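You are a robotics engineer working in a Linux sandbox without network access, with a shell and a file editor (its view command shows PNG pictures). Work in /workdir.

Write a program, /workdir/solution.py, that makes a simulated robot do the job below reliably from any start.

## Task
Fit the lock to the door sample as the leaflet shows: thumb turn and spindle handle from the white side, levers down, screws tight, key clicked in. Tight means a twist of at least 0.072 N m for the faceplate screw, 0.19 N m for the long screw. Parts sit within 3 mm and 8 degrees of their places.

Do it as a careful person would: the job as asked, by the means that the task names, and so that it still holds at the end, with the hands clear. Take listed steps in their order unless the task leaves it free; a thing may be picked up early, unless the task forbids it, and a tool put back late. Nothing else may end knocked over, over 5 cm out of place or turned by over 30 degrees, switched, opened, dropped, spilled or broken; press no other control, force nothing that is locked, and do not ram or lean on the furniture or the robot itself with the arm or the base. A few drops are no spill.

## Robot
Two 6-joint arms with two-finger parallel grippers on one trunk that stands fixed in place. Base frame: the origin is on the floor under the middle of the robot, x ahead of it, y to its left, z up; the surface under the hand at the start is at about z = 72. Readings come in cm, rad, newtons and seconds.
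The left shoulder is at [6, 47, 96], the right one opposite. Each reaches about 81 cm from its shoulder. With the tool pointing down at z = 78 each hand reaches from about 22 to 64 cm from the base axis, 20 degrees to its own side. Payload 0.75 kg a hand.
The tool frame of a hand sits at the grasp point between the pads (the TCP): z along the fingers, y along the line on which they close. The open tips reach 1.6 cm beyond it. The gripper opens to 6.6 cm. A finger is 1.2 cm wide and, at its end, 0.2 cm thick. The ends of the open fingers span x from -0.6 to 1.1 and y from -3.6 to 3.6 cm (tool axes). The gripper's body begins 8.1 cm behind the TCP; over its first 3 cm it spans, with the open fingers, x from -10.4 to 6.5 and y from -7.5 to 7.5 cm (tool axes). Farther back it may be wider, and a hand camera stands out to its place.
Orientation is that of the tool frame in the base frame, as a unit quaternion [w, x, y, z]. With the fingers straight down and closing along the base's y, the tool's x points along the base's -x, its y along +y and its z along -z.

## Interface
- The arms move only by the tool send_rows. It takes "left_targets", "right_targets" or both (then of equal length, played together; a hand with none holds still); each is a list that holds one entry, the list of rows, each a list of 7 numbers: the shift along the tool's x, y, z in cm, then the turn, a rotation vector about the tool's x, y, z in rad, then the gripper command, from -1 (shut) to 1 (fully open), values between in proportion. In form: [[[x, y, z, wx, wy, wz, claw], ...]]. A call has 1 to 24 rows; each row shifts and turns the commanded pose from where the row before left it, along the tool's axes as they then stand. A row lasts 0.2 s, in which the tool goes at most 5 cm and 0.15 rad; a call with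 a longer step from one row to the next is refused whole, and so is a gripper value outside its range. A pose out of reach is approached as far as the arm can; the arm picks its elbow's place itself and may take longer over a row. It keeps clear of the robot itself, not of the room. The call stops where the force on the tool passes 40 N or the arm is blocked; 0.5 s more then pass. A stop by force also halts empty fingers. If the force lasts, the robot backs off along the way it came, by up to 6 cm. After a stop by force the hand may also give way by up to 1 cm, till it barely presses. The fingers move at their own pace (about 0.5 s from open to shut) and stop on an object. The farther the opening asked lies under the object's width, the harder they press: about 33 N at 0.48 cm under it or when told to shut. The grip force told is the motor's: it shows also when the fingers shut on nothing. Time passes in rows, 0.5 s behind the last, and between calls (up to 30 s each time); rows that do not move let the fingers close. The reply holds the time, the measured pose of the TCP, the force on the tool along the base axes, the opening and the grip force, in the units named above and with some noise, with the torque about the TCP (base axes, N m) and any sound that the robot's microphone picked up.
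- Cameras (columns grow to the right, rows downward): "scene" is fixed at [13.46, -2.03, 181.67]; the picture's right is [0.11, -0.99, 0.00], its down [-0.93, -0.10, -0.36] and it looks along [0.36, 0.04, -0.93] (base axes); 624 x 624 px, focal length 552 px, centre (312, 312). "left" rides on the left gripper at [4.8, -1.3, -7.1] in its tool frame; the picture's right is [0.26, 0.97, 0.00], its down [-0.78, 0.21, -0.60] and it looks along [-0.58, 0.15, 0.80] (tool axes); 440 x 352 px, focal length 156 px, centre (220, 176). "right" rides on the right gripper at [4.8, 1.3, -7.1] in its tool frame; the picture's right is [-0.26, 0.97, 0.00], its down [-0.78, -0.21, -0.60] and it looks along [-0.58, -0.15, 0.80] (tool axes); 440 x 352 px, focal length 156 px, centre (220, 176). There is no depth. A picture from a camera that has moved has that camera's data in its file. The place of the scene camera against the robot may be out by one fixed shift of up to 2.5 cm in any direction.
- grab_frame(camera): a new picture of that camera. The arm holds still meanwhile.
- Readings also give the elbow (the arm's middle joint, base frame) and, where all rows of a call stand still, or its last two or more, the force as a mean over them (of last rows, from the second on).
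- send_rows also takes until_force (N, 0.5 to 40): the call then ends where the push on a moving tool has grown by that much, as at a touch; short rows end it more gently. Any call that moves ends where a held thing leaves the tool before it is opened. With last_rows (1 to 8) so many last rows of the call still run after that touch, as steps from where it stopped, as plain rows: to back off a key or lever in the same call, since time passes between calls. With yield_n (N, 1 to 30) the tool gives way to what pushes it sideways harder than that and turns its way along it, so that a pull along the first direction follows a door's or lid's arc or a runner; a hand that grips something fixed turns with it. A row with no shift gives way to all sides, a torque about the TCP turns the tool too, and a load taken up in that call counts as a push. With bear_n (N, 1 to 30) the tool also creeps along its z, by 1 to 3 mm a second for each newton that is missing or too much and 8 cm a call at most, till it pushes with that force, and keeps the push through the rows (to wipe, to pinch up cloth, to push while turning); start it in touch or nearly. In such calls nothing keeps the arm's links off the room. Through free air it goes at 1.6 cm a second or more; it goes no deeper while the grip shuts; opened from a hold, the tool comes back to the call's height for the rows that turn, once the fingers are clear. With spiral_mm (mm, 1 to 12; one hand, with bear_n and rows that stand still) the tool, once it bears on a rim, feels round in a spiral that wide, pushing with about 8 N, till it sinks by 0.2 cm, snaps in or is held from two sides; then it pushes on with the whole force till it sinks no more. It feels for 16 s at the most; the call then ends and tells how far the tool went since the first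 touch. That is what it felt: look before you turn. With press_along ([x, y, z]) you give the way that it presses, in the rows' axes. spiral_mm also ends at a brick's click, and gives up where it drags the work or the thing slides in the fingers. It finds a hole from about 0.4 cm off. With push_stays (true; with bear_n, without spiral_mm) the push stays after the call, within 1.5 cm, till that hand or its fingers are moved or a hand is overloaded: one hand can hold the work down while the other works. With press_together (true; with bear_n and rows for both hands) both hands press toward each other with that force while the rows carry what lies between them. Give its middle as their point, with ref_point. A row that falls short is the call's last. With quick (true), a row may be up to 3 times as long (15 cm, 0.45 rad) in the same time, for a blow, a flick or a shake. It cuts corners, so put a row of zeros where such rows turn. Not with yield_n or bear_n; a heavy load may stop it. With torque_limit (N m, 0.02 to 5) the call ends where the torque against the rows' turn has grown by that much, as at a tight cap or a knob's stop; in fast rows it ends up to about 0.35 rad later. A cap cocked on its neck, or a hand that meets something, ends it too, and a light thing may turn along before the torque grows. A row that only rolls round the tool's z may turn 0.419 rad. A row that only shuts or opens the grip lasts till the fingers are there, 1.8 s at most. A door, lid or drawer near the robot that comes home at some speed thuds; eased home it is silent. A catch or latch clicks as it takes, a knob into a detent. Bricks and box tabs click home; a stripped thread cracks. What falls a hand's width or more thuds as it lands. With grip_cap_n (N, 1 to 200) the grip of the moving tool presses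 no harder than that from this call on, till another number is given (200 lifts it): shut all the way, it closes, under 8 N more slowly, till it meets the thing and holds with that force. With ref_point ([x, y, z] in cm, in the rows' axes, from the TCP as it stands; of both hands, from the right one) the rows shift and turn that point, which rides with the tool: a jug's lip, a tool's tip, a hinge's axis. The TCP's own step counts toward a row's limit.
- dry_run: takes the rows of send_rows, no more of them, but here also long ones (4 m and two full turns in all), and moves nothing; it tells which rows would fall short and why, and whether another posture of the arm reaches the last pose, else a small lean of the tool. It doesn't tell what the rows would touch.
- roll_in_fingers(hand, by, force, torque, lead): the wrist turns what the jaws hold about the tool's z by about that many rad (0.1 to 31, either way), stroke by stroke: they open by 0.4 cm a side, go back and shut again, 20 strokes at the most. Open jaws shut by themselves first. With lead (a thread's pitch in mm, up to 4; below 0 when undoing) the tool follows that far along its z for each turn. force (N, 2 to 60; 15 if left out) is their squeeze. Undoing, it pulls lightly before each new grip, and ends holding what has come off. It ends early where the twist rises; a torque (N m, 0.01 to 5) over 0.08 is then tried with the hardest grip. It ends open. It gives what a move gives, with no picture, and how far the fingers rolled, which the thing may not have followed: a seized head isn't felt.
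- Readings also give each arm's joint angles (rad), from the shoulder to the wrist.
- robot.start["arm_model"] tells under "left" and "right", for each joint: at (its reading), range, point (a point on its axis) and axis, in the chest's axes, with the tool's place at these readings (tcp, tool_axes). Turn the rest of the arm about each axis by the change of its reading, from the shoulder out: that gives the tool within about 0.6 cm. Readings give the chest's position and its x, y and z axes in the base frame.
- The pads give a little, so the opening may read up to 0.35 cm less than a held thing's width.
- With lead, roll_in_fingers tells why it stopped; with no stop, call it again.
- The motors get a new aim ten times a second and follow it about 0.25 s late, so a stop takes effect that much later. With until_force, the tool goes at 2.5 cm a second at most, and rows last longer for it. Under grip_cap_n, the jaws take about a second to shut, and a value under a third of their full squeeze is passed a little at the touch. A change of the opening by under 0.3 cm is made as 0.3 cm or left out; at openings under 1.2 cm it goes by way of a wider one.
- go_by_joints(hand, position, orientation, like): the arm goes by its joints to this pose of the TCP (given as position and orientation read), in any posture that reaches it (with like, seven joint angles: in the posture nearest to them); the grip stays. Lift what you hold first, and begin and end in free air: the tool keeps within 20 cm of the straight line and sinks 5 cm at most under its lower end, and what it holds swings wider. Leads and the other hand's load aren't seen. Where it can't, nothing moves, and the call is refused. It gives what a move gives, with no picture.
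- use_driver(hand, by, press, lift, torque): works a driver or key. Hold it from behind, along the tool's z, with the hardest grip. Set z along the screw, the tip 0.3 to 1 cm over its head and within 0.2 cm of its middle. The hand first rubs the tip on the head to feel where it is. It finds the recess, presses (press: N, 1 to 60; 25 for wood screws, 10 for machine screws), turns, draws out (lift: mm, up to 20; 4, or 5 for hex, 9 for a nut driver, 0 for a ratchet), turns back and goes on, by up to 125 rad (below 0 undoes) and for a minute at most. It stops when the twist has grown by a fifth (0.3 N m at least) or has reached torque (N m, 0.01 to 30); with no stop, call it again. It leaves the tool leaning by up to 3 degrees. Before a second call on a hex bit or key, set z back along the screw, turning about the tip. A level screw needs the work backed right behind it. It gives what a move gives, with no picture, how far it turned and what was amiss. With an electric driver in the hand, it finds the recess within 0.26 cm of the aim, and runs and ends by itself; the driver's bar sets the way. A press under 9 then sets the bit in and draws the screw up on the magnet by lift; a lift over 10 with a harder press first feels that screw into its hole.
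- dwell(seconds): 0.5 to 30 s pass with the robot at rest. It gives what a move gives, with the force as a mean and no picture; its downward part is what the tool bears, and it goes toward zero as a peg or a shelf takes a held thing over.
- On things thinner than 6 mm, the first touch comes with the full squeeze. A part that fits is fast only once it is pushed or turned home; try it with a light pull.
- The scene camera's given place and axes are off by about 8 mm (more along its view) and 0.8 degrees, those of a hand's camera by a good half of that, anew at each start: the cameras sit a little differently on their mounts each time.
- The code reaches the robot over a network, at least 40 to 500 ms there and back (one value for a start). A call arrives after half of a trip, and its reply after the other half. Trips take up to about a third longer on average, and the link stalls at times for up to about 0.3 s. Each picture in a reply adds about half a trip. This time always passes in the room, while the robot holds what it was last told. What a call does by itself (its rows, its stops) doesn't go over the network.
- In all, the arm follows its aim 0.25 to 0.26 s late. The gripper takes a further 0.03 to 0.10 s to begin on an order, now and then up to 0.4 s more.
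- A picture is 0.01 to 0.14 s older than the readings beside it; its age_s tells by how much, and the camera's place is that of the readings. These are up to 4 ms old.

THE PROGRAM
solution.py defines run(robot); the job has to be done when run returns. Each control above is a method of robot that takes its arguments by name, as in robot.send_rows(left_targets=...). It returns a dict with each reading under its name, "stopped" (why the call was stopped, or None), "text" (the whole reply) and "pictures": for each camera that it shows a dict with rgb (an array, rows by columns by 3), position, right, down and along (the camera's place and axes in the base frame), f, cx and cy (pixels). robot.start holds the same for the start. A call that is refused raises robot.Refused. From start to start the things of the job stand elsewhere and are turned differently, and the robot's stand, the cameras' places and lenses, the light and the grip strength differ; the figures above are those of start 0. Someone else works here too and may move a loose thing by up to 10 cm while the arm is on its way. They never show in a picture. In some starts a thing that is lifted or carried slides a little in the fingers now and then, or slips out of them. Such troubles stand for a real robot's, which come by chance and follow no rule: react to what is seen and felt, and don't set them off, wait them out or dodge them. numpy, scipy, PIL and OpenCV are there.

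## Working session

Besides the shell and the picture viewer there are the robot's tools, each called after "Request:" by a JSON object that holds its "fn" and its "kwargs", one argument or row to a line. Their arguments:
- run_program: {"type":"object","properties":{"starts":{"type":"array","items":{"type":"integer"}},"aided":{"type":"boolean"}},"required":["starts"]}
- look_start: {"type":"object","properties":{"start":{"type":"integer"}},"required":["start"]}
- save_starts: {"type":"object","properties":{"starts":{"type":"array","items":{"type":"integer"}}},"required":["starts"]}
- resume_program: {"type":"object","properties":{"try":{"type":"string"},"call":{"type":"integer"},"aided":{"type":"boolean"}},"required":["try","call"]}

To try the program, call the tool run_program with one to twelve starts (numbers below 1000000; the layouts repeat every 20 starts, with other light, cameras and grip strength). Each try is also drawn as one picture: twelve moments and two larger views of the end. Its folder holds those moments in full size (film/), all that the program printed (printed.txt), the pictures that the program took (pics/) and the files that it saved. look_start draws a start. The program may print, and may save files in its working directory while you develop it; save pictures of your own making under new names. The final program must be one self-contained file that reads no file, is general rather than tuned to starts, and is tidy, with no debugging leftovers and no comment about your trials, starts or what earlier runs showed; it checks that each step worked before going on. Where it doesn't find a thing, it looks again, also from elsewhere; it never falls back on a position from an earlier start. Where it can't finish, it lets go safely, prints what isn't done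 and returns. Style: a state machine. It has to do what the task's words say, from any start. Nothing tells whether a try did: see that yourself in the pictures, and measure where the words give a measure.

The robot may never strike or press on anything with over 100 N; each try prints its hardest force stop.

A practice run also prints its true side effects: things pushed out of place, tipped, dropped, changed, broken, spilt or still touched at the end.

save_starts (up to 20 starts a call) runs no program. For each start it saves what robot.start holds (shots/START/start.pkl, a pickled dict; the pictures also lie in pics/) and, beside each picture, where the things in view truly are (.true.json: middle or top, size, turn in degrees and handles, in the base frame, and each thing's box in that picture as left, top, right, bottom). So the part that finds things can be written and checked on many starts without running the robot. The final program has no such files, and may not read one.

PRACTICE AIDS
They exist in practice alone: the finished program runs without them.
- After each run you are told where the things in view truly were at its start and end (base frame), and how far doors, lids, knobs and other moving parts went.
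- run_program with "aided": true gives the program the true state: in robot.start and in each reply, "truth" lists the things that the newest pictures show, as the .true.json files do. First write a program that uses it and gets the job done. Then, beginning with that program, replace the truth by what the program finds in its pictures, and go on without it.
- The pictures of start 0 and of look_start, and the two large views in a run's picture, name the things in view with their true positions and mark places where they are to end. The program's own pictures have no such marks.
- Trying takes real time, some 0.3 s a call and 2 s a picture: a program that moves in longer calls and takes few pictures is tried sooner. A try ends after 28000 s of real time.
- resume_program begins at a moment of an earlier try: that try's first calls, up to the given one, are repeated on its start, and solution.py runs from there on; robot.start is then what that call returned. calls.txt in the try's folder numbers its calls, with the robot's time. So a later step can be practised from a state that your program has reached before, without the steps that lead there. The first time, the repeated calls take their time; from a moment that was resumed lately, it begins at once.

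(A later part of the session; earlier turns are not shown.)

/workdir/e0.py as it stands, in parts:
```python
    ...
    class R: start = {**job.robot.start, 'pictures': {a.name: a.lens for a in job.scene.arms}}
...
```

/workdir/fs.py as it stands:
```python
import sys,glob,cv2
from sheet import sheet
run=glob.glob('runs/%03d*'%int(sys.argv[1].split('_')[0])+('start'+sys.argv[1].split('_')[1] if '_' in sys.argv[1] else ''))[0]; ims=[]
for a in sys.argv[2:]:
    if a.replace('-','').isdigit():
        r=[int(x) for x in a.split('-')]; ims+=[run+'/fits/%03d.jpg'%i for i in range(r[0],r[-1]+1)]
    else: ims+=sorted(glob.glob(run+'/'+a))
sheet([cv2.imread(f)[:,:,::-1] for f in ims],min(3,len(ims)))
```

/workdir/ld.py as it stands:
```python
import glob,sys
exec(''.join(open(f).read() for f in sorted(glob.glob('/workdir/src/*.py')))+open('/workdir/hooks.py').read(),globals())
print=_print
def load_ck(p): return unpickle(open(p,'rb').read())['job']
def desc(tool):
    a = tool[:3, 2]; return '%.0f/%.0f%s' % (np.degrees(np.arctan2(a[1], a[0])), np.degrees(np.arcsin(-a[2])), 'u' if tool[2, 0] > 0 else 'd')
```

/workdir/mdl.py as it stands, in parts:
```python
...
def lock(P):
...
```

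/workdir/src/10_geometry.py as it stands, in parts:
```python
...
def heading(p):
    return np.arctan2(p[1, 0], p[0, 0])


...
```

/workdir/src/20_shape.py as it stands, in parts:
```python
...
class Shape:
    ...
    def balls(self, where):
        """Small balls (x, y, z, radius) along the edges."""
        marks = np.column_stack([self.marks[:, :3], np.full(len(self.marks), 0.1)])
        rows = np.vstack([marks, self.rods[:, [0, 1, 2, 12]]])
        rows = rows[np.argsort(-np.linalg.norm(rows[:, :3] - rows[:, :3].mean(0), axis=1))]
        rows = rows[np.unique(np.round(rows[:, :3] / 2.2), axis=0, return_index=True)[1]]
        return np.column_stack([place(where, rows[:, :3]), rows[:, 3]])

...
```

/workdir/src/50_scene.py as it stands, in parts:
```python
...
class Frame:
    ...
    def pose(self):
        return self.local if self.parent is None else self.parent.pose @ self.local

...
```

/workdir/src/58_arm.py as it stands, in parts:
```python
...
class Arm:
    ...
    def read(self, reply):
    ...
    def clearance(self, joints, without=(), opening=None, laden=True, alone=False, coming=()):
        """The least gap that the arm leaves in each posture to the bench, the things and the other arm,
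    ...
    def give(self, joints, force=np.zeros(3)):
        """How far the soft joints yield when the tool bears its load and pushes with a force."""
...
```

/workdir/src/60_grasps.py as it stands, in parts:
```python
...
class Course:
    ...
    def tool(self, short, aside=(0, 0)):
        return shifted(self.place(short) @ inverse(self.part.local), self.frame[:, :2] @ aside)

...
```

```bash
cd /workdir && sed -n 195,236p src/30_models.py; cat > t_z.py <<'E'
exec(open('ld.py').read())
job=load_ck('runs/109_start150/ck_END.pkl'); a=job.left
print(a.joints, desc(a.tool.pose), a.tool.pose[:3,3], a.force, a.clearance(a.joints))
print('lock', job.lock.pose.round(2))
for f in job.scene.frames:
    if isinstance(f,Thing) and f.known: 
        c,r=a.balls(a.joints); 
        print(f.name, f.pose[:3,3].round(1), np.degrees(heading(f.pose)).round())
E
python3 t_z.py; cat src/60_grasps*
```

```text
def finger_shape(opening):
    """The edges of the fingers that their own camera sees, in the tool's frame."""
    s = Shape()
    s.STEP = 0.1
    for side in (-1, 1):
        def inner(x, z):
            return np.array([x, side * (opening / 2 + 0.105 * (1.6 - z)), z])

        face = unit([0, -side, -0.105])
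        s.border(inner(-0.1, 1.62), inner(0.81, 1.62), face, Z, DARK, 2)
        s.border(inner(-0.1, 1.62), inner(-2.56, -5), face, -X, DARK)
        s.border(inner(1.07, -4.27), inner(1.97, -5.22), face, -X, DARK)
        s.border(inner(0.8, -5.51), inner(1.7, -5.51), face, Z, DARK)
        s.border(inner(0.92, -3.5), inner(1.07, -4.27), face, -X, DARK)
        tip, root = (0.81, side * (opening / 2 + 0.39), 1.62), (1.59, side * (opening / 2 + 1.91), -2.08)
        s.border(tip, root, X, side * Y, DARK)
        for x in (-1.2, 0.02, 1.23):
            s.ring(inner(x, -6.14), face, 0.1, DARK, 0.5)
    return s


def finger_hull(opening, side):
    corners = np.array([(0.8, 0, 1.6), (-0.2, 0, 1.6), (0.8, 0.35, 1.6), (2.9, 0.7, -5), (2.9, 2.3, -5),
                        (-2.6, 0.7, -5), (2.5, 0.7, -6.5), (2.5, 2.3, -6.5), (-3, 0.7, -6.9), (-3, 2.3, -6.9)])
    return (corners + Y * opening / 2) * [1, side, 1]


def hand_balls():
    """Balls that fill out the shut gripper: centres, their shifts for each cm of opening, and radii."""
    finger = [((0.15, 0.6), 0.27, 1.35, 0.32), ((-0.1, 0.62), 0.55, 0.45, 0.47), ((-0.35, 0.7), 0.85, -0.7, 0.62),
              ((-0.75, 0.85), 1.2, -2.2, 0.82), ((-1.3, 0, 1.3), 1.4, -4, 0.95), ((-1.7, 1.5), 1.7, -6.2, 1.4)]
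    fingers = [(x, side * y, z, r, side / 2) for xs, y, z, r in finger for x in xs for side in (-1, 1)]
    body = [(x, y, -9.7, 1.9, 0) for x in (-2.2, 0, 2.2) for y in (-6, -3, 0, 3, 6)]
    body += [(5, y, -8.3, 1.8, 0) for y in (-1.2, 1.2)] + [(-8.2, y, -10.3, 2.6, 0) for y in (-1.2, 1.2)]
    balls = np.array(fingers + body + [(-4, 0, -13, 2.5, 0), (0, 0, -14, 3.5, 0), (0, 0, -19, 4, 0)])
    return balls[:, :3], np.outer(balls[:, 4], Y), balls[:, 3]


HAND_CENTRES, HAND_SHIFTS, HAND_RADII = hand_balls()

[ 0.24  0.84  1.    0.6   0.95 -1.59] -66/55d [63.95 21.97 86.99] [-3.9  0.8 -4.3] 1.5253446340560912
lock [[ 0.97 -0.1  -0.24 64.99]
 [ 0.03  0.95 -0.3  22.25]
 [ 0.26  0.28  0.92 84.64]
 [ 0.    0.    0.    1.  ]]
door sample [49.3  4.5 72. ] -0.0
lock [65.  22.2 84.6] 2.0
cylinder [62.2 43.1 74.5] 12.0
key [ 53.1 -18.7  74.4] -9.0
driver [ 56.  -30.1  72.6] 16.0
near screw [ 41.2 -29.4  77.9] 39.0
far screw [ 43.7 -32.5  77.9] 39.0
long screw [ 46.1 -35.6  78.2] 39.0
spindle handle [43.2 41.8 73. ] -90.0
socket handle [ 34.1 -10.6  73. ] 90.0
screw stand [ 43.7 -32.5  76.5] 39.0
leaflet [85.6 33.3 72. ] 1.0
tool block [ 56.  -30.1  72. ] 16.0
lock holder [63.6 18.7 71.9] 24.0
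cylinder rest [62.2 43.1 72. ] 12.0
key rest [ 53.1 -18.7  72. ] -9.0


# ----------------------------------------------------------------------------
# Grasps: which to take, and how to change one by way of the other hand.
# ----------------------------------------------------------------------------

STANDOFF = 3.5
GRASP = np.dtype([("pose", float, (4, 4)), ("width", float), ("opening", float), ("cost", float), ("final", bool)])


def pinches(point, normal, width, costs, depth=1.0, is_round=False, step=10, final=False):
    """Grasps all round a point, which lies so deep between the fingers. They close along the normal, or
    across it if it is a round bar's axis; `costs` tells for each angle by which they may come askew.
    A final grasp is one with which the part can be put in."""
    skews, angles, sides = (v.ravel() for v in np.meshgrid(list(costs), np.arange(0, 360, step), (1, -1)))
    frame = axes(normal, X if abs(normal[0]) < 0.9 else Y)
    z = (frame @ spin(2, angles * DEG) @ spin(1, -skews * DEG))[..., 0]
    y = sides[:, None] * unit(np.cross(normal, z) if is_round else normal - z * (z @ normal)[:, None])
    grasps = np.zeros(len(z), GRASP)
    grasps["pose"] = np.eye(4)
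    grasps["pose"][:, :3, :3] = np.stack([np.cross(y, z), y, z], 2)
    grasps["pose"][:, :3, 3] = point - grasps["pose"][:, :3, :3] @ [FINGERTIP[0], 0, depth]
    grasps["width"], grasps["opening"], grasps["final"] = width, min(1.1 * width + 1.1, 6.6), final
    grasps["cost"] = [costs[skew] for skew in skews]
    return grasps


def askew(most, step, price, base=0.0):
    return {angle: base + price * abs(angle) for angle in range(-most, most + 1, step)}


def leading(point, way, width, depth=1.0):
    """Final grasps that lead a part along a level way: square to it, from above and behind, the camera on top."""
    grasps = pinches(point, X, width, askew(8, 4, 0.15), depth, step=5, final=True)
    up, along = grasps["pose"][:, 2, 0], grasps["pose"][:, :3, 2]
    pitch = np.arctan2(-along[:, 2], along @ way) / DEG
    grasps["cost"] += 0.05 * np.abs(pitch - 35)
    return grasps[(up > 0) & (pitch > 18) & (pitch < 62)]


class Part(Thing):
    """A thing that the hands can take with these grasps. It is so heavy about its centre, and may lie
    on the bench in these stances."""

    def __init__(self, scene, name, shape, grasps, stances, weight=0.0, centre=(0, 0, 0)):
        super().__init__(scene, name, shape)
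        self.stances, self.weight, self.centre = stances, weight, centre
        self.taken, self.mishaps = None, 0      # the last grasp, and the troubles since it was picked up
        grasps = np.concatenate(grasps)
        path = np.stack([grasps["pose"] @ pose(-back * Z) for back in (0, 1, 2, STANDOFF)])
        room = gaps(hands(path, grasps["opening"]), HAND_RADII, shape.solids).min(0)
        grasps["cost"] += 2 * np.maximum(0.5 - room, 0)
        self.grasps = grasps[room > 0.1]

    @property
    def bearer(self):
        return next((arm for arm in self.scene.arms if arm.load is self), None)

    @property
    def held(self):
        """The grasp as it is now, in an array of one."""
        grasps = np.array([self.taken])
        grasps["pose"] = inverse(self.local)
        grasps["final"] = self.grasps["final"][self.like(grasps[0], 22)].any()
        return grasps

    @contextmanager
    def trying(self, grasp):
        """A grasp with which something fails stays dearer, so that the next attempt differs."""
        alike = self.like(grasp, 15)
        self.grasps["cost"][alike] += 1
        yield
        self.grasps["cost"][alike] -= 1

    def like(self, grasp, angle):
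        """Which of the part's grasps lie near to this one."""
        change = inverse(grasp["pose"]) @ self.grasps["pose"]
        return ((np.linalg.norm(change[:, :3, 3], axis=1) < 1.2)
                & (np.trace(change, axis1=1, axis2=2) > 2 + 2 * np.cos(angle * DEG)))


def rate(arm, part, grasps, places, least=0.0, without=()):
    """For each grasp: how well the arm can follow the part through these places and draw back from
    the last, and the postures for that."""
    poses = grasps["pose"]
    joints = arm.solve(np.stack([*(where @ poses for where in places), places[-1] @ poses @ pose(-STANDOFF * Z)], 1))
    valid = (leeway(joints).min(-1) > 0.02) & (np.nan_to_num(np.abs(np.diff(joints, axis=-2))).max((-1, -2)) < 1.2)
    gap = np.full(valid.shape, -1.0)
    if valid.any():
        openings = grasps["opening"][np.nonzero(valid)[1], None]
        gap[valid] = arm.clearance(joints[valid], [part, *without], openings, laden=False, alone=True).min(-1)
    merit = np.where(gap > least, ease(joints).min(-1) + 2 * np.minimum(gap, 0.5) + 0.5 * np.minimum(gap, 2), -np.inf)
    return merit.max(0) - grasps["cost"], joints[merit.argmax(0), np.arange(len(grasps))]


def best_of(merits, count):
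    order = np.argsort(-merits)[:count]
    return order[np.isfinite(merits[order])]


def concord(these, those):
    """For each pair of grasps, how well two hands can be at a part by them at once, both shut and open."""
    angle = np.arccos(np.clip(these["pose"][:, :3, 2] @ those["pose"][:, :3, 2].T, -1, 1)) / DEG
    room = np.where(angle > 85, 2.5, 0)
    for jaws in ("width", "opening"):
        others = hands(those["pose"], those[jaws])
        for row, hand in zip(room, hands(these["pose"], these[jaws])):
            apart = row > 0.5
            distances = (cdist(others[apart].reshape(-1, 3), hand) - HAND_RADII).min(1)
            row[apart] = np.minimum((distances.reshape(-1, len(HAND_RADII)) - HAND_RADII).min(1), row[apart])
    return np.where(room > 0.5, room + 2 * np.minimum(room, 1) - 0.02 * np.abs(angle - 120), -np.inf)


def meeting(part, giver, held, grasp):
    """Postures in which one hand shows the part and the other stands before it, if it can be with
    both cameras looking down and a heavy part upright; and their merit."""
    count, taker = 5000, giver.other
    places = np.tile(np.eye(4), (count, 1, 1))
    places[:, :3, :3] = Rotation.from_quat(RANDOM.normal(size=(count, 4))).as_matrix()
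    middles = RANDOM.uniform((37, -12, 94), (48, 12, 110), (count, 3))
    places[:, :3, 3] = middles - places[:, :3, :3] @ (held["pose"][:3, 3] + grasp["pose"][:3, 3]) / 2
    merit, choices = -0.04 * (middles[:, 2] - 94) + 8 * (part.weight > 2) * (places[:, 2, 2] - 1), []
    for arm, tools in ((giver, places[:, None] @ held["pose"]),
                       (taker, places[:, None] @ grasp["pose"] @ [np.eye(4), pose(-STANDOFF * Z)])):
        joints = arm.solve(tools)
        merits = np.where(leeway(joints).min(-1) > 0.08, ease(joints).min(-1), -np.inf)
        choices.append(joints[merits.argmax(0), np.arange(count)])
        merit += merits.max(0) + 3 * np.minimum(-(tools[:, 0] @ arm.camera.local)[:, 2, 2], 0.75)
    for i in best_of(merit, 40):
        showing, taking = choices[0][i, 0], choices[1][i]
        (first, radii), (second, _) = (giver.balls(showing, held["opening"], False),
                                       taker.balls(taking[0], grasp["opening"], False))
        balls = part.shape.balls(places[i])
        if min(giver.clearance(showing, [part], laden=False, alone=True),
               taker.clearance(taking, [part], laden=False, alone=True).min(),
               gaps(balls[:, :3], balls[:, 3], part.scene.solids([part]))) > 2.5 \
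                and (cdist(first, second) - radii - radii[:, None]).min() > 0.6:
            return merit[i], showing, taking[1]
    return -np.inf, None, None


def relay(part, bearer, starts, start_merits, arm, end_merits):
    """The best row of grasps, hand after hand, from one of the starts to a good one of the arm."""
    first, last = best_of(start_merits, 80), best_of(end_merits, 20)
    if not len(first) or not len(last):
        return None
    starts, ends = starts[first], part.grasps[last]
    if bearer is not arm:
        merit = start_merits[first, None] + concord(starts, ends) + end_merits[last]
        rows = [(merit.flat[k], [starts[k // len(ends)], ends[k % len(ends)]]) for k in best_of(merit.ravel(), 10)]
    else:
        before = start_merits[first, None] + concord(starts, part.grasps)
        after = end_merits[last, None] + concord(ends, part.grasps)
        merit = before.max(0) + after.max(0) - part.grasps["cost"]
        rows = [(merit[k], [starts[before[:, k].argmax()], part.grasps[k], ends[after[:, k].argmax()]])
                for k in best_of(merit, 40)[::2]]
    arms = [bearer, bearer.other]
    merits = np.array([merit + sum(meeting(part, *step)[0] for step in zip(arms, row, row[1:])) for merit, row in rows])
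    return next((rows[k][1] for k in best_of(merits, 1)), None)


class Course:
    """The straight way by which a part goes home. Seats and way are in the frame of the parent;
    the part's tip comes to the hole when it is `entry` short of its seat."""

    def __init__(self, part, parent, seats, way, tip, entry, hover=2.5, snaps=False):
        self.part, self.parent, self.seats, self.seat, self.snaps = part, parent, seats, seats[0], snaps
        self.along, self.tip, self.entry, self.hover = way, np.array(tip, float), entry, entry + hover
        self.trim = np.zeros(6)

    @property
    def way(self):
        return self.parent.pose[:3, :3] @ self.along

    @property
    def frame(self):
        return axes(self.way, X)

    def place(self, short, seat=None):
        return self.parent.pose @ pose(-short * self.along) @ (self.seat if seat is None else seat)

    def tool(self, short, aside=(0, 0)):
        return shifted(self.place(short) @ inverse(self.part.local), self.frame[:, :2] @ aside)

    def miss(self):
        """Where the tip is against its seat: across the way in two directions, and along it."""
        return (place(self.part.pose, self.tip) - place(self.place(0), self.tip)) @ self.frame

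    @property
    def short(self):
        return -self.miss()[2]

    @property
    def astray(self):
        return np.linalg.norm(self.miss()[:2])

    @property
    def engaged(self):
        """Whether the tip is in the hole."""
        return self.part.known and self.astray < 0.7 and -1.5 < self.short < self.entry - 0.3

    def is_home(self, near):
        """Whether the part has snapped in, if it is one that does, or else lies so near to its seat."""
        return self.part.scene.snapped and self.short < 0.8 if self.snaps else self.short < near

    def rate(self, arm, grasps, least=0.0):
        """For each grasp the merit of the best seat, that seat's number, and the posture before it."""
        final, counts = grasps["final"], (len(self.seats), len(grasps))
        merits, joints = np.full(counts, -np.inf), np.zeros((*counts, 5, 6))
        for i, seat in enumerate(self.seats):
            places = [self.place(short, seat) for short in (self.hover, self.entry, self.entry / 2, 0)]
            merits[i, final], joints[i, final] = rate(arm, self.part, grasps[final], places, least)
        best = merits.argmax(0)
        return merits.max(0), best, joints[best, np.arange(len(grasps)), 0]
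```

```bash
cd /workdir && cat > solution.py <<'E'
import numpy as np
from scipy.spatial.transform import Rotation
def show(r):
    print(r['clock'], r['left_position'], r['left_contact_force'], r['left_ft_torque'], r['left_joint angles'], r['left_grip_width'], r['stopped'])
def run(robot):
    r = robot.start; show(r)
    for i in range(7):
        w,x,y,z = r['left_orientation']; R = Rotation.from_quat([x,y,z,w]).as_matrix()
        r = robot.send_rows(left_targets=[[[*(R.T @ [0,0,.5]).round(3).tolist(),0,0,0,-1]]*2]); show(r)
        if r['stopped']: break
    robot.grab_frame(camera='scene')
E
```

```text
(no output)
```

Request:
{"fn": "resume_program", "kwargs": {
  "try": "109_start150",
  "call": 164
}}

```text
start 150: the program ran to its end; ended at 327 s after 8 calls; force stops 0; side effects: wj case is still touched; picture: runs/110_start150/film.png
truly, at the start (base frame, cm): mortise lock middle [62.8, 24.8, 77.5], turned -68.0 degrees; lock cylinder middle [61.4, 44.5, 74.5], turned -145.0 degrees; spindle handle middle [48.2, 42.7, 72.9], turned 23.0 degrees; socket handle middle [39.9, -11.5, 72.9], turned 16.0 degrees; door key middle [53.3, -18.4, 74.4], turned -99.0 degrees; faceplate screw middle [41.5, -28.9, 76.8], turned -51.0 degrees; faceplate screw middle [44.0, -32.1, 76.8], turned -51.0 degrees; long screw middle [46.5, -35.2, 75.4], turned -51.0 degrees; electric cross screwdriver middle [56.2, -29.6, 87.9], turned -74.0 degrees; way bar (green end pushed in: it drives in; red: o middle [55.8, -29.8, 82.8], slid to 0.5 (shut -0.5, open 0.5); key rest middle [53.2, -18.6, 73.0], turned -99.0 degrees; screw stand middle [44.0, -32.1, 74.2], turned -51.0 degrees; door sample middle [57.0, 5.0, 81.2], turned -90.0 degrees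; tool block middle [56.3, -29.6, 75.5], turned -74.0 degrees
truly, at the end (base frame, cm): mortise lock middle [62.9, 19.4, 81.1], turned -66.0 degrees; lock cylinder middle [61.4, 44.5, 74.5], turned -145.0 degrees; spindle handle middle [48.2, 42.7, 72.9], turned 23.0 degrees; socket handle middle [39.9, -11.5, 72.9], turned 16.0 degrees; door key middle [53.3, -18.4, 74.4], turned -99.0 degrees; faceplate screw middle [41.5, -28.9, 76.8], turned -51.0 degrees; lock holder middle [62.8, 24.7, 74.0], turned -68.0 degrees; door sample middle [49.6, 4.8, 81.2], turned -90.0 degrees; leaflet middle [85.6, 33.4, 85.3], turned -89.0 degrees; cylinder rest middle [62.0, 43.6, 73.0], turned -78.0 degrees; electric cross screwdriver middle [56.2, -29.6, 87.9], turned -74.0 degrees; way bar (green end pushed in: it drives in; red: o middle [55.8, -29.8, 82.8], slid to 0.5 (shut -0.5, open 0.5); screw stand middle [44.0, -32.1, 74.2], turned -51.0 degrees; tool block middle [56.3, -29.6, 75.5], turned -74.0 degrees; key rest middle [53.2, -18.6, 73.0], turned -99.0 degrees
truly, parts that move: way bar (green end pushed in: it drives in; red: o slides from -5 (shut) to 5 (open) mm: 5 at the start, 5 to 5 on the way, 5 at the end
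319.8 [63.45, 19.65, 81.75] [1.9, -1.3, -0.7] [-0.13, 0.08, 0.02] [0.255, 0.895, 0.0, 1.229, 1.134, 0.723, -1.639] 3.56 None
320.8 [63.39, 19.71, 81.69] [4.0, -2.8, -1.2] [-0.08, -0.3, 0.18] [0.255, 0.894, 0.0, 1.229, 1.121, 0.724, -1.623] 3.56 None
321.9 [63.12, 19.82, 81.78] [12.2, -3.5, -7.0] [0.0, -0.15, 0.17] [0.255, 0.885, 0.0, 1.237, 1.105, 0.728, -1.602] 3.56 None
322.9 [62.97, 19.81, 82.52] [10.3, -2.8, -11.1] [-0.03, -0.09, 0.19] [0.255, 0.869, 0.0, 1.237, 1.082, 0.742, -1.566] 3.56 None
323.9 [62.93, 19.85, 83.38] [9.2, -2.8, -11.2] [0.01, -0.07, 0.16] [0.255, 0.853, 0.0, 1.237, 1.061, 0.75, -1.539] 3.56 None
325.0 [62.83, 19.87, 84.1] [2.8, -1.1, -10.4] [-0.03, -0.11, 0.18] [0.255, 0.838, 0.0, 1.237, 1.04, 0.763, -1.508] 3.56 None
326.0 [62.8, 19.9, 85.19] [3.2, -2.1, -11.0] [-0.02, -0.09, 0.19] [0.255, 0.817, 0.0, 1.237, 1.021, 0.771, -1.482] 3.56 None
327.0 [62.77, 19.89, 86.07] [1.4, -0.3, -9.1] [-0.04, -0.12, 0.21] [0.255, 0.801, 0.0, 1.234, 1.004, 0.784, -1.459] 3.56 None
```

```bash
cd /workdir && cat > solution.py <<'E'
def run(robot):
    r = robot.start; print(r['text'][:900])
    r = robot.grab_frame(camera='scene'); r = robot.grab_frame(camera='left')
E
sed -n 165,180p runs/109_start150/calls.txt
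```

```text
165 322.2 s send_rows
166 323.0 s go_by_joints
167 323.9 s go_by_joints
168 324.7 s go_by_joints
169 325.7 s send_rows
170 331.2 s send_rows
171 331.4 s grab_frame
172 331.6 s grab_frame
173 344.0 s send_rows
174 344.1 s grab_frame
175 348.1 s send_rows
176 349.4 s send_rows
177 352.6 s send_rows
178 353.4 s go_by_joints
179 354.2 s go_by_joints
180 355.1 s go_by_joints
```

Request:
{"fn": "resume_program", "kwargs": {
  "try": "109_start150",
  "call": 177
}}

```text
start 150: the program ran to its end; ended at 353 s after 2 calls; force stops 1, the hardest at 40 N; side effects: wj case is still touched; picture: runs/111_start150/film.png
truly, at the start (base frame, cm): mortise lock middle [62.8, 24.8, 77.5], turned -68.0 degrees; lock cylinder middle [61.4, 44.5, 74.5], turned -145.0 degrees; spindle handle middle [48.2, 42.7, 72.9], turned 23.0 degrees; socket handle middle [39.9, -11.5, 72.9], turned 16.0 degrees; door key middle [53.3, -18.4, 74.4], turned -99.0 degrees; faceplate screw middle [41.5, -28.9, 76.8], turned -51.0 degrees; faceplate screw middle [44.0, -32.1, 76.8], turned -51.0 degrees; long screw middle [46.5, -35.2, 75.4], turned -51.0 degrees; electric cross screwdriver middle [56.2, -29.6, 87.9], turned -74.0 degrees; way bar (green end pushed in: it drives in; red: o middle [55.8, -29.8, 82.8], slid to 0.5 (shut -0.5, open 0.5); key rest middle [53.2, -18.6, 73.0], turned -99.0 degrees; screw stand middle [44.0, -32.1, 74.2], turned -51.0 degrees; door sample middle [57.0, 5.0, 81.2], turned -90.0 degrees; tool block middle [56.3, -29.6, 75.5], turned -74.0 degrees
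truly, at the end (base frame, cm): mortise lock middle [63.3, 17.7, 78.9], turned -69.0 degrees; lock cylinder middle [61.4, 44.5, 74.5], turned -145.0 degrees; spindle handle middle [48.2, 42.7, 72.9], turned 23.0 degrees; socket handle middle [39.9, -11.5, 72.9], turned 16.0 degrees; door key middle [53.3, -18.4, 74.4], turned -99.0 degrees; faceplate screw middle [41.5, -28.9, 76.8], turned -51.0 degrees; lock holder middle [62.8, 24.7, 74.0], turned -68.0 degrees; door sample middle [49.6, 4.8, 81.2], turned -90.0 degrees; leaflet middle [85.6, 33.4, 85.3], turned -89.0 degrees; cylinder rest middle [62.0, 43.6, 73.0], turned -78.0 degrees; electric cross screwdriver middle [56.2, -29.6, 87.9], turned -74.0 degrees; way bar (green end pushed in: it drives in; red: o middle [55.8, -29.8, 82.8], slid to 0.5 (shut -0.5, open 0.5); screw stand middle [44.0, -32.1, 74.2], turned -51.0 degrees; key rest middle [53.2, -18.6, 73.0], turned -99.0 degrees; tool block middle [56.3, -29.6, 75.5], turned -74.0 degrees
truly, parts that move: way bar (green end pushed in: it drives in; red: o slides from -5 (shut) to 5 (open) mm: 5 at the start, 5 to 5 on the way, 5 at the end
clock: 352.6
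left_position: [63.01, 18.16, 83.95]
left_orientation: [0.34, 0.495, 0.76, -0.25]
left_contact_force: [1.3, -1.2, -3.2]
left_ft_torque: [-0.08, 0.02, 0.06]
left_grip_width: 3.56
left_grip_force: 29.4
left_joint angles: [0.276, 0.881, 0.0, 1.162, 1.033, 0.798, -1.525]
left_elbow: [31.89, 39.72, 110.51]
right_position: [34.47, -39.45, 108.13]
right_orientation: [0.006, 0.02, 0.999, 0.028]
right_contact_force: [1.3, 0.8, 0.3]
right_ft_torque: [-0.01, -0.08, -0.02]
right_grip_width: 6.6
right_grip_force: 0.1
right_joint angles: [0.225, -0.229, 0.0, 1.749, 0.052, 1.597, 0.265]
right_elbow: [4.98, -47.2, 126.59]
left joints allow a turn about the tool's z of: [1.396, -4.538]
chest position: [0.01, 0.01, 96.0]
chest axes: [[1.0, 0.0, -0.0001], [0.0, 1.0, 0.0], [0.0001, 0.0, 1.0]]
stops so far: 2, the hardest at 40 N
stopped in row 8 (left hand): the force on the tool passed its lim
```

```bash
cd /workdir && cat > solution.py <<'E'
import numpy as np
from scipy.spatial.transform import Rotation
def show(r):
    print(r['clock'], r['left_position'], r['left_contact_force'], r['left_ft_torque'], r['left_joint angles'], r['left_grip_width'], r['stopped'])
def run(robot):
    r = robot.start; show(r)
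    for i in range(8):
        w,x,y,z = r['left_orientation']; R = Rotation.from_quat([x,y,z,w]).as_matrix()
        r = robot.send_rows(left_targets=[[[*(R.T @ [0,0,.5]).round(3).tolist(),0,0,0,-1]]*2]); show(r)
        if r['stopped']: break
    robot.grab_frame(camera='scene')
E
python3 fs.py 111_150 'pics/*scene.png' 'film/11*'; grep -n -A12 "def leaflet_shape" src/30_models.py
```

```text
177:def leaflet_shape():
178-    """Origin under the middle of its foot; the board leans back along x."""
179-    s = Shape()
180-    s.STEP, s.LEAST = 0.8, 0.65
181-    low, high = np.array([-9.65, 0, 0.2]), np.array([5.3, 0, 26.5])
182-    face = unit(np.cross(high - low, Y))
183-    for level in (low + 0.06 * (high - low), (low + high) / 2):
184-        s.tint("grey", level - 20 * Y, level + 20 * Y, 15)
185-    s.outline([low - 21 * Y, low + 21 * Y, high + 21 * Y, high - 21 * Y], face, BRIGHT)
186-    s.solids.append((pose((low + high) / 2 - face, axes(face, Y)), np.array([21, 15.1, 1]), False))
187-    return s
188-
189-
```

Request:
{"fn": "resume_program", "kwargs": {
  "try": "109_start150",
  "call": 165
}}

```text
start 150: the program ran to its end; ended at 331 s after 9 calls; force stops 0; side effects: wj case is still touched; picture: runs/112_start150/film.png
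truly, at the start (base frame, cm): mortise lock middle [62.8, 24.8, 77.5], turned -68.0 degrees; lock cylinder middle [61.4, 44.5, 74.5], turned -145.0 degrees; spindle handle middle [48.2, 42.7, 72.9], turned 23.0 degrees; socket handle middle [39.9, -11.5, 72.9], turned 16.0 degrees; door key middle [53.3, -18.4, 74.4], turned -99.0 degrees; faceplate screw middle [41.5, -28.9, 76.8], turned -51.0 degrees; faceplate screw middle [44.0, -32.1, 76.8], turned -51.0 degrees; long screw middle [46.5, -35.2, 75.4], turned -51.0 degrees; electric cross screwdriver middle [56.2, -29.6, 87.9], turned -74.0 degrees; way bar (green end pushed in: it drives in; red: o middle [55.8, -29.8, 82.8], slid to 0.5 (shut -0.5, open 0.5); key rest middle [53.2, -18.6, 73.0], turned -99.0 degrees; screw stand middle [44.0, -32.1, 74.2], turned -51.0 degrees; door sample middle [57.0, 5.0, 81.2], turned -90.0 degrees; tool block middle [56.3, -29.6, 75.5], turned -74.0 degrees
truly, at the end (base frame, cm): mortise lock middle [61.8, 19.7, 82.3], turned -66.0 degrees; lock cylinder middle [61.4, 44.5, 74.5], turned -145.0 degrees; spindle handle middle [48.2, 42.7, 72.9], turned 23.0 degrees; socket handle middle [39.9, -11.5, 72.9], turned 16.0 degrees; door key middle [53.3, -18.4, 74.4], turned -99.0 degrees; faceplate screw middle [41.5, -28.9, 76.8], turned -51.0 degrees; lock holder middle [62.8, 24.7, 74.0], turned -68.0 degrees; door sample middle [49.6, 4.8, 81.2], turned -90.0 degrees; leaflet middle [85.6, 33.4, 85.3], turned -89.0 degrees; cylinder rest middle [62.0, 43.6, 73.0], turned -78.0 degrees; electric cross screwdriver middle [56.2, -29.6, 87.9], turned -74.0 degrees; way bar (green end pushed in: it drives in; red: o middle [55.8, -29.8, 82.8], slid to 0.5 (shut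 -0.5, open 0.5); screw stand middle [44.0, -32.1, 74.2], turned -51.0 degrees; tool block middle [56.3, -29.6, 75.5], turned -74.0 degrees; key rest middle [53.2, -18.6, 73.0], turned -99.0 degrees
truly, parts that move: way bar (green end pushed in: it drives in; red: o slides from -5 (shut) to 5 (open) mm: 5 at the start, 5 to 5 on the way, 5 at the end
322.2 [62.76, 19.84, 82.23] [-1.3, -0.6, -2.6] [0.02, -0.06, 0.08] [0.255, 0.883, 0.0, 1.206, 1.03, 0.778, -1.499] 3.56 stopped in row 8 (left hand): the arm was blocked; the commanded pose is now the measured one
323.2 [62.59, 19.89, 82.08] [13.1, -3.1, -6.7] [0.05, -0.42, 0.14] [0.255, 0.881, 0.0, 1.213, 1.03, 0.778, -1.515] 3.56 None
324.2 [62.37, 19.95, 82.21] [10.0, -2.6, -9.1] [0.01, -0.25, 0.18] [0.253, 0.876, 0.0, 1.215, 1.011, 0.791, -1.485] 3.56 None
325.3 [62.21, 20.0, 82.76] [11.3, -3.8, -10.1] [0.0, -0.08, 0.18] [0.253, 0.864, 0.0, 1.215, 0.991, 0.805, -1.443] 3.56 None
326.3 [62.12, 20.06, 83.46] [5.1, -1.2, -10.3] [-0.03, -0.1, 0.17] [0.253, 0.85, 0.0, 1.213, 0.972, 0.817, -1.414] 3.56 None
327.3 [62.1, 20.07, 84.5] [5.7, -1.4, -11.0] [-0.02, -0.1, 0.17] [0.253, 0.829, 0.0, 1.213, 0.956, 0.827, -1.391] 3.56 None
328.3 [61.96, 20.08, 85.31] [1.9, -0.1, -10.3] [-0.03, -0.1, 0.18] [0.253, 0.813, 0.0, 1.213, 0.941, 0.841, -1.37] 3.56 None
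329.4 [62.01, 20.08, 86.2] [2.2, -1.0, -9.7] [-0.04, -0.11, 0.15] [0.253, 0.801, 0.0, 1.206, 0.927, 0.852, -1.347] 3.56 None
330.4 [61.95, 20.1, 87.28] [3.2, -0.3, -10.1] [-0.05, -0.1, 0.18] [0.253, 0.78, 0.0, 1.206, 0.913, 0.864, -1.326] 3.56 None
```

View /workdir/v/a.png

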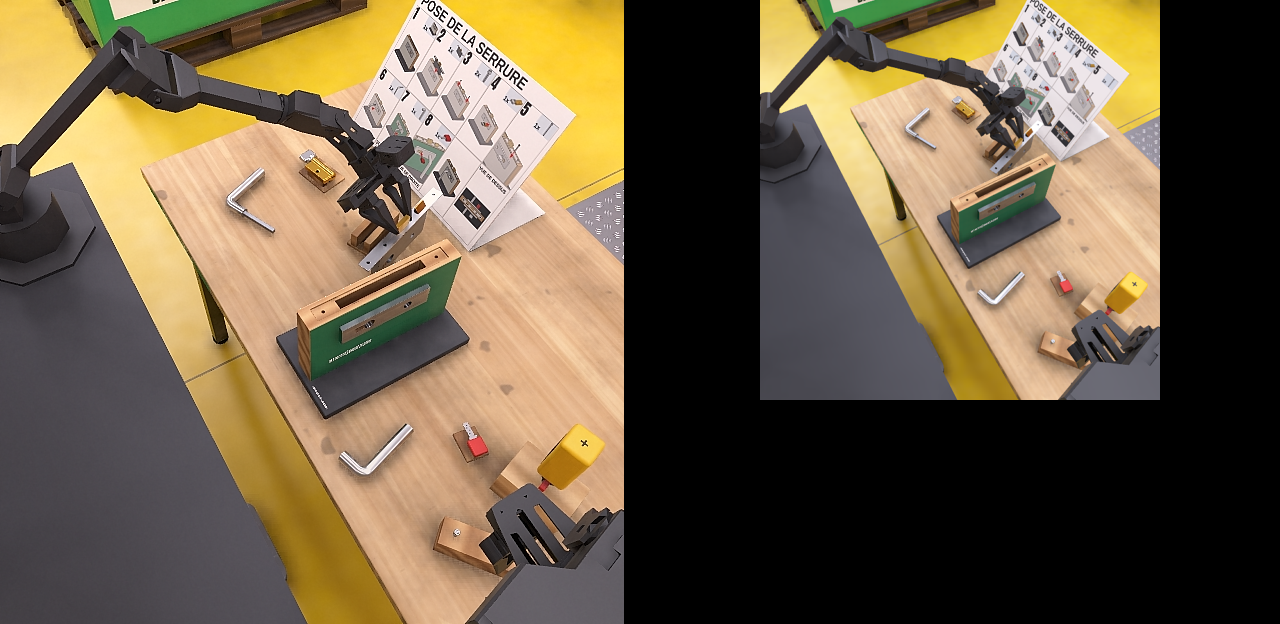

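```bash
cd /workdir && sed -i 's/range(8)/range(14)/' solution.py
```

```text
(no output)
```

Request:
{"fn": "resume_program", "kwargs": {
  "try": "109_start150",
  "call": 165
}}

```text
start 150: the program ran to its end; ended at 337 s after 15 calls; force stops 0; side effects: wj case is still touched; picture: runs/113_start150/film.png
truly, at the start (base frame, cm): mortise lock middle [62.8, 24.8, 77.5], turned -68.0 degrees; lock cylinder middle [61.4, 44.5, 74.5], turned -145.0 degrees; spindle handle middle [48.2, 42.7, 72.9], turned 23.0 degrees; socket handle middle [39.9, -11.5, 72.9], turned 16.0 degrees; door key middle [53.3, -18.4, 74.4], turned -99.0 degrees; faceplate screw middle [41.5, -28.9, 76.8], turned -51.0 degrees; faceplate screw middle [44.0, -32.1, 76.8], turned -51.0 degrees; long screw middle [46.5, -35.2, 75.4], turned -51.0 degrees; electric cross screwdriver middle [56.2, -29.6, 87.9], turned -74.0 degrees; way bar (green end pushed in: it drives in; red: o middle [55.8, -29.8, 82.8], slid to 0.5 (shut -0.5, open 0.5); key rest middle [53.2, -18.6, 73.0], turned -99.0 degrees; screw stand middle [44.0, -32.1, 74.2], turned -51.0 degrees; door sample middle [57.0, 5.0, 81.2], turned -90.0 degrees; tool block middle [56.3, -29.6, 75.5], turned -74.0 degrees
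truly, at the end (base frame, cm): mortise lock middle [61.9, 19.7, 88.3], turned -66.0 degrees; lock cylinder middle [61.4, 44.5, 74.5], turned -145.0 degrees; spindle handle middle [48.2, 42.7, 72.9], turned 23.0 degrees; socket handle middle [39.9, -11.5, 72.9], turned 16.0 degrees; door key middle [53.3, -18.4, 74.4], turned -99.0 degrees; faceplate screw middle [41.5, -28.9, 76.8], turned -51.0 degrees; lock holder middle [62.8, 24.7, 74.0], turned -68.0 degrees; door sample middle [49.6, 4.8, 81.2], turned -90.0 degrees; leaflet middle [85.6, 33.4, 85.3], turned -89.0 degrees; electric cross screwdriver middle [56.2, -29.6, 87.9], turned -74.0 degrees; cylinder rest middle [62.0, 43.6, 73.0], turned -78.0 degrees; way bar (green end pushed in: it drives in; red: o middle [55.8, -29.8, 82.8], slid to 0.5 (shut -0.5, open 0.5); screw stand middle [44.0, -32.1, 74.2], turned -51.0 degrees; tool block middle [56.3, -29.6, 75.5], turned -74.0 degrees; key rest middle [53.2, -18.6, 73.0], turned -99.0 degrees
truly, parts that move: way bar (green end pushed in: it drives in; red: o slides from -5 (shut) to 5 (open) mm: 5 at the start, 5 to 5 on the way, 5 at the end
322.2 [62.76, 19.84, 82.23] [-1.3, -0.6, -2.6] [0.02, -0.06, 0.08] [0.255, 0.883, 0.0, 1.206, 1.03, 0.778, -1.499] 3.56 stopped in row 8 (left hand): the arm was blocked; the commanded pose is now the measured one
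323.2 [62.59, 19.89, 82.08] [13.1, -3.1, -6.7] [0.05, -0.42, 0.14] [0.255, 0.881, 0.0, 1.213, 1.03, 0.778, -1.515] 3.56 None
324.2 [62.37, 19.95, 82.21] [10.0, -2.6, -9.1] [0.01, -0.25, 0.18] [0.253, 0.876, 0.0, 1.215, 1.011, 0.791, -1.485] 3.56 None
325.3 [62.21, 20.0, 82.76] [11.3, -3.8, -10.1] [0.0, -0.08, 0.18] [0.253, 0.864, 0.0, 1.215, 0.991, 0.805, -1.443] 3.56 None
326.3 [62.12, 20.06, 83.46] [5.1, -1.2, -10.3] [-0.03, -0.1, 0.17] [0.253, 0.85, 0.0, 1.213, 0.972, 0.817, -1.414] 3.56 None
327.3 [62.1, 20.07, 84.5] [5.7, -1.4, -11.0] [-0.02, -0.1, 0.17] [0.253, 0.829, 0.0, 1.213, 0.956, 0.827, -1.391] 3.56 None
328.3 [61.96, 20.08, 85.31] [1.9, -0.1, -10.3] [-0.03, -0.1, 0.18] [0.253, 0.813, 0.0, 1.213, 0.941, 0.841, -1.37] 3.56 None
329.4 [62.01, 20.08, 86.2] [2.2, -1.0, -9.7] [-0.04, -0.11, 0.15] [0.253, 0.801, 0.0, 1.206, 0.927, 0.852, -1.347] 3.56 None
330.4 [61.95, 20.1, 87.28] [3.2, -0.3, -10.1] [-0.05, -0.1, 0.18] [0.253, 0.78, 0.0, 1.206, 0.913, 0.864, -1.326] 3.56 None
331.4 [61.97, 20.11, 88.32] [2.1, -0.9, -10.6] [-0.09, -0.1, 0.15] [0.253, 0.764, 0.0, 1.197, 0.897, 0.88, -1.302] 3.56 None
332.4 [62.02, 20.07, 89.24] [2.3, -0.9, -10.1] [-0.05, -0.13, 0.14] [0.253, 0.754, 0.0, 1.185, 0.881, 0.894, -1.276] 3.56 None
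333.5 [62.02, 20.09, 90.32] [2.0, -0.6, -10.5] [-0.03, -0.12, 0.18] [0.253, 0.74, 0.0, 1.175, 0.866, 0.911, -1.253] 3.56 None
334.5 [62.04, 20.08, 91.52] [4.7, -1.4, -9.6] [-0.12, -0.13, 0.21] [0.253, 0.724, 0.0, 1.162, 0.852, 0.925, -1.229] 3.56 None
335.6 [62.01, 20.09, 92.29] [2.2, -0.7, -11.3] [-0.05, -0.15, 0.14] [0.253, 0.714, 0.0, 1.152, 0.838, 0.941, -1.206] 3.56 None
336.6 [62.01, 20.08, 93.26] [2.1, -0.9, -8.4] [-0.09, -0.11, 0.16] [0.253, 0.703, 0.0, 1.138, 0.826, 0.958, -1.183] 3.56 None
```

```bash
cd /workdir && cat > t_z.py <<'E'
exec(open('ld.py').read())
np.set_printoptions(precision=4)
for n in ('LOCK','END'):
    job=load_ck('runs/109_start150/ck_%s.pkl'%n); a=job.left
    print(a.joints, a.aim-a.joints, a.friction.sag, a.friction.drag, a.links.offsets, a.give(a.joints))
E
python3 t_z.py; grep -v "^  File\|^    " runs/109_start150/full.txt | sed -n 18,36p | cut -c1-420
```

```text
[ 0.2231 -0.2494  1.7702  0.0263  1.6141  0.2581] [ 0.0016 -0.0184 -0.0034 -0.0017  0.0007  0.0089] [ 0.0017 -0.0068 -0.0093  0.0011 -0.0028  0.0044] [0.0017 0.0124 0.0068 0.0025 0.0031 0.0021] [ 0.0117 -0.0036 -0.0052 -0.0204 -0.003  -0.0246] [0. 0. 0. 0. 0. 0.]
[ 0.2434  0.8386  1.0032  0.5989  0.9543 -1.5879] [-0.0006 -0.03   -0.0144  0.0117 -0.0075 -0.0125] [-0.0006 -0.0203 -0.0082  0.0054  0.0008 -0.0025] [0.0024 0.0145 0.007  0.0024 0.003  0.002 ] [ 0.0203 -0.0027  0.0071 -0.017   0.0005 -0.0235] [ 0.     -0.0097 -0.0067  0.0099 -0.0025 -0.0047]
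 shifted [-8.  0.] -> [49.43  4.49]
== LOCK  call 99  t=199.5  cpu 23
 took l lock w3.56 -68/35u q[0.1 0.9 1.4 1.3 0.8 1.2]
c114 dropped lock [64.8 19.5 86.5]
 TROUBLE c114 the held thing left the tool < fetch fit_lock
Could not put the lock into its mortise: the held thing left the tool
 noted lock [63.4 19.  80.3] 24
  fit36 c155 l lock 0.81/396 [0.15 -0.24 -0.70 | 0.3 0.3 -0.1] chi 6.6
 took l lock w3.56 -66/40d q[ 0.3  0.9  1.2  1.1  0.7 -1.6]
  [165] stopped in row 8 (left hand): the arm was blocked; the commanded pose is now the measured one
 TROUBLE c166 stopped in row 8 (left hand): the arm was blocked; the commanded pose is now the measured one < send follow line pick fetch fit_lock
Could not put the lock into its mortise: stopped in row 8 (left hand): the arm was blocked; the commanded pose is now the measured one
 regain True
  [177] stopped in row 8 (left hand): the force on the tool passed its limit at 40 N (the readings are from after the stop); the commanded pose is now the measured one
 TROUBLE c178 stopped in row 8 (left hand): the force on the tool passed its limit at 40 N (the readings are from after the stop); the commanded pose is now the measured one < send follow travel fetch fit_lock
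Could not put the lock into its mortise: stopped in row 8 (left hand): the force on the tool passed its limit at 40 N (the readings are from after the stop); the commanded pose is now the measured one
 regain True
  [189] stopped in row 8 (left hand): the force on the tool passed its limit at 40 N (the readings are from after the stop); the commanded pose is now the measured one
 TROUBLE c190 stopped in row 8 (left hand): the force on the tool passed its limit at 40 N (the readings are from after the stop); the commanded pose is now the measured one < send follow travel fetch fit_lock
```

```bash
cd /workdir && cat > solution.py <<'E'
import numpy as np
from scipy.spatial.transform import Rotation
def show(r):
    print(r['clock'], r['left_position'], r['left_contact_force'], r['left_ft_torque'], r['left_joint angles'], r['left_grip_width'], r['stopped'])
def run(robot):
    r = robot.start; show(r)
    for i in range(2):
        w,x,y,z = r['left_orientation']; R = Rotation.from_quat([x,y,z,w]).as_matrix()
        r = robot.send_rows(left_targets=[[[*(R.T @ [0,0,d]).round(3).tolist(),0,0,0,-1] for d in (0.5, 0.85, 1.45, 2.46, 1.93, 0.87, 0.39, 0.05)]]); show(r)
E
```

```text
(no output)
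```

Request:
{"fn": "resume_program", "kwargs": {
  "try": "109_start150",
  "call": 164
}}

```text
start 150: the program ran to its end; ended at 324 s after 2 calls; force stops 1, the hardest at 40 N; side effects: wj case is still touched; picture: runs/114_start150/film.png
truly, at the start (base frame, cm): mortise lock middle [62.8, 24.8, 77.5], turned -68.0 degrees; lock cylinder middle [61.4, 44.5, 74.5], turned -145.0 degrees; spindle handle middle [48.2, 42.7, 72.9], turned 23.0 degrees; socket handle middle [39.9, -11.5, 72.9], turned 16.0 degrees; door key middle [53.3, -18.4, 74.4], turned -99.0 degrees; faceplate screw middle [41.5, -28.9, 76.8], turned -51.0 degrees; faceplate screw middle [44.0, -32.1, 76.8], turned -51.0 degrees; long screw middle [46.5, -35.2, 75.4], turned -51.0 degrees; electric cross screwdriver middle [56.2, -29.6, 87.9], turned -74.0 degrees; way bar (green end pushed in: it drives in; red: o middle [55.8, -29.8, 82.8], slid to 0.5 (shut -0.5, open 0.5); key rest middle [53.2, -18.6, 73.0], turned -99.0 degrees; screw stand middle [44.0, -32.1, 74.2], turned -51.0 degrees; door sample middle [57.0, 5.0, 81.2], turned -90.0 degrees; tool block middle [56.3, -29.6, 75.5], turned -74.0 degrees
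truly, at the end (base frame, cm): mortise lock middle [61.6, 19.9, 82.8], turned -66.0 degrees; lock cylinder middle [61.4, 44.5, 74.5], turned -145.0 degrees; spindle handle middle [48.2, 42.7, 72.9], turned 23.0 degrees; socket handle middle [39.9, -11.5, 72.9], turned 16.0 degrees; door key middle [53.3, -18.4, 74.4], turned -99.0 degrees; faceplate screw middle [41.5, -28.9, 76.8], turned -51.0 degrees; lock holder middle [62.7, 24.9, 74.0], turned -66.0 degrees; door sample middle [49.6, 4.8, 81.2], turned -90.0 degrees; leaflet middle [85.6, 33.4, 85.3], turned -89.0 degrees; cylinder rest middle [62.0, 43.6, 73.0], turned -78.0 degrees; electric cross screwdriver middle [56.2, -29.6, 87.9], turned -74.0 degrees; way bar (green end pushed in: it drives in; red: o middle [55.8, -29.8, 82.8], slid to 0.5 (shut -0.5, open 0.5); screw stand middle [44.0, -32.1, 74.2], turned -51.0 degrees; tool block middle [56.3, -29.6, 75.5], turned -74.0 degrees; key rest middle [53.2, -18.6, 73.0], turned -99.0 degrees
truly, parts that move: way bar (green end pushed in: it drives in; red: o slides from -5 (shut) to 5 (open) mm: 5 at the start, 5 to 5 on the way, 5 at the end
319.8 [63.45, 19.65, 81.75] [1.9, -1.3, -0.7] [-0.13, 0.08, 0.02] [0.255, 0.895, 0.0, 1.229, 1.134, 0.723, -1.639] 3.56 None
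321.9 [62.28, 20.03, 82.18] [2.6, -1.3, -1.8] [-0.01, 0.13, -0.16] [0.255, 0.873, 0.0, 1.213, 0.99, 0.794, -1.475] 3.56 stopped in row 8 (left hand): the force on the tool passed its limit at 40 N (the readings are from after the stop); the commanded pose is now the measured one
324.1 [61.78, 20.22, 87.77] [3.3, -1.1, -10.3] [-0.07, -0.07, 0.15] [0.257, 0.775, 0.0, 1.187, 0.862, 0.894, -1.278] 3.56 None
```

```bash
cd /workdir && ls runs/114_start150/film; grep -l "passed its limit\|was blocked" runs/0[6-9]*/full.txt runs/10*/full.txt | while read f; do echo $f; grep "^ TROUBLE" $f | grep "passed its limit\|was blocked" | sed 's/(the readings.*measured one//; s/; the commanded pose is now the measured one//' | cut -c1-170 | head -2; done
cat > solution.py <<'E'
import numpy as np
from scipy.spatial.transform import Rotation
def show(r):
    print(r['clock'], r['left_position'], r['left_contact_force'], r['left_ft_torque'], r['left_joint angles'], r['left_grip_width'], r['stopped'])
def run(robot):
    r = robot.start; show(r)
    for ds in [(0.5, 0.85, 1.45), (2.46,), (1.93,), (0.87, 0.39, 0.05), (0.5, 0.85, 1.45, 2.46, 1.93, 0.87, 0.39, 0.05)]:
        w,x,y,z = r['left_orientation']; R = Rotation.from_quat([x,y,z,w]).as_matrix()
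        r = robot.send_rows(left_targets=[[[*(R.T @ [0,0,d]).round(3).tolist(),0,0,0,-1] for d in ds]]); show(r)
E
```

```text
00_319s.png
01_319s.png
02_319s.png
03_319s.png
04_319s.png
05_319s.png
06_324s.png
07_324s.png
08_324s.png
09_324s.png
10_324s.png
11_324s.png
runs/071_start40/full.txt
 TROUBLE c75 stopped in row 5 (left hand): the force on the tool passed its limit at 40 N 
runs/071_start56/full.txt
 TROUBLE c264 stopped in row 6 (right hand): the force on the tool passed its limit at 40 N 
runs/074_start56/full.txt
 TROUBLE c270 stopped in row 3 (right hand): the force on the tool passed its limit at 40 N 
runs/076_start46/full.txt
runs/078_start96/full.txt
 TROUBLE c613 stopped in row 3 (left hand): the arm was blocked < send follow lean haul shift_door return_door give_up
runs/078_start98/full.txt
runs/079_start96/full.txt
 TROUBLE c743 stopped in row 4 (left hand): the arm was blocked < send follow lean haul shift_door return_door give_up
runs/080_start96/full.txt
 TROUBLE c656 stopped in row 4 (left hand): the arm was blocked < send follow lean haul shift_door develop
 TROUBLE c721 stopped in row 3 (left hand): the arm was blocked < send follow lean haul shift_door develop
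runs/081_start106/full.txt
runs/081_start107/full.txt
runs/081_start116/full.txt
runs/084_start116/full.txt
 TROUBLE c764 stopped in row 1 (left hand): the arm was blocked < send follow lean bear press develop
runs/089_start117/full.txt
 TROUBLE c755 stopped in row 3 (right hand): the force on the tool passed its limit at 40 N  < send follow travel park recover
 TROUBLE c761 stopped in row 3 (right hand): the force on the tool passed its limit at 40 N  < send follow travel park recover
runs/089_start119/full.txt
 TROUBLE c148 stopped in row 3 (left hand): the force on the tool passed its limit at 40 N  < send follow travel fetch fit_lock
runs/109_start150/full.txt
 TROUBLE c166 stopped in row 8 (left hand): the arm was blocked < send follow line pick fetch fit_lock
 TROUBLE c178 stopped in row 8 (left hand): the force on the tool passed its limit at 40 N  < send follow travel fetch fit_lock
```

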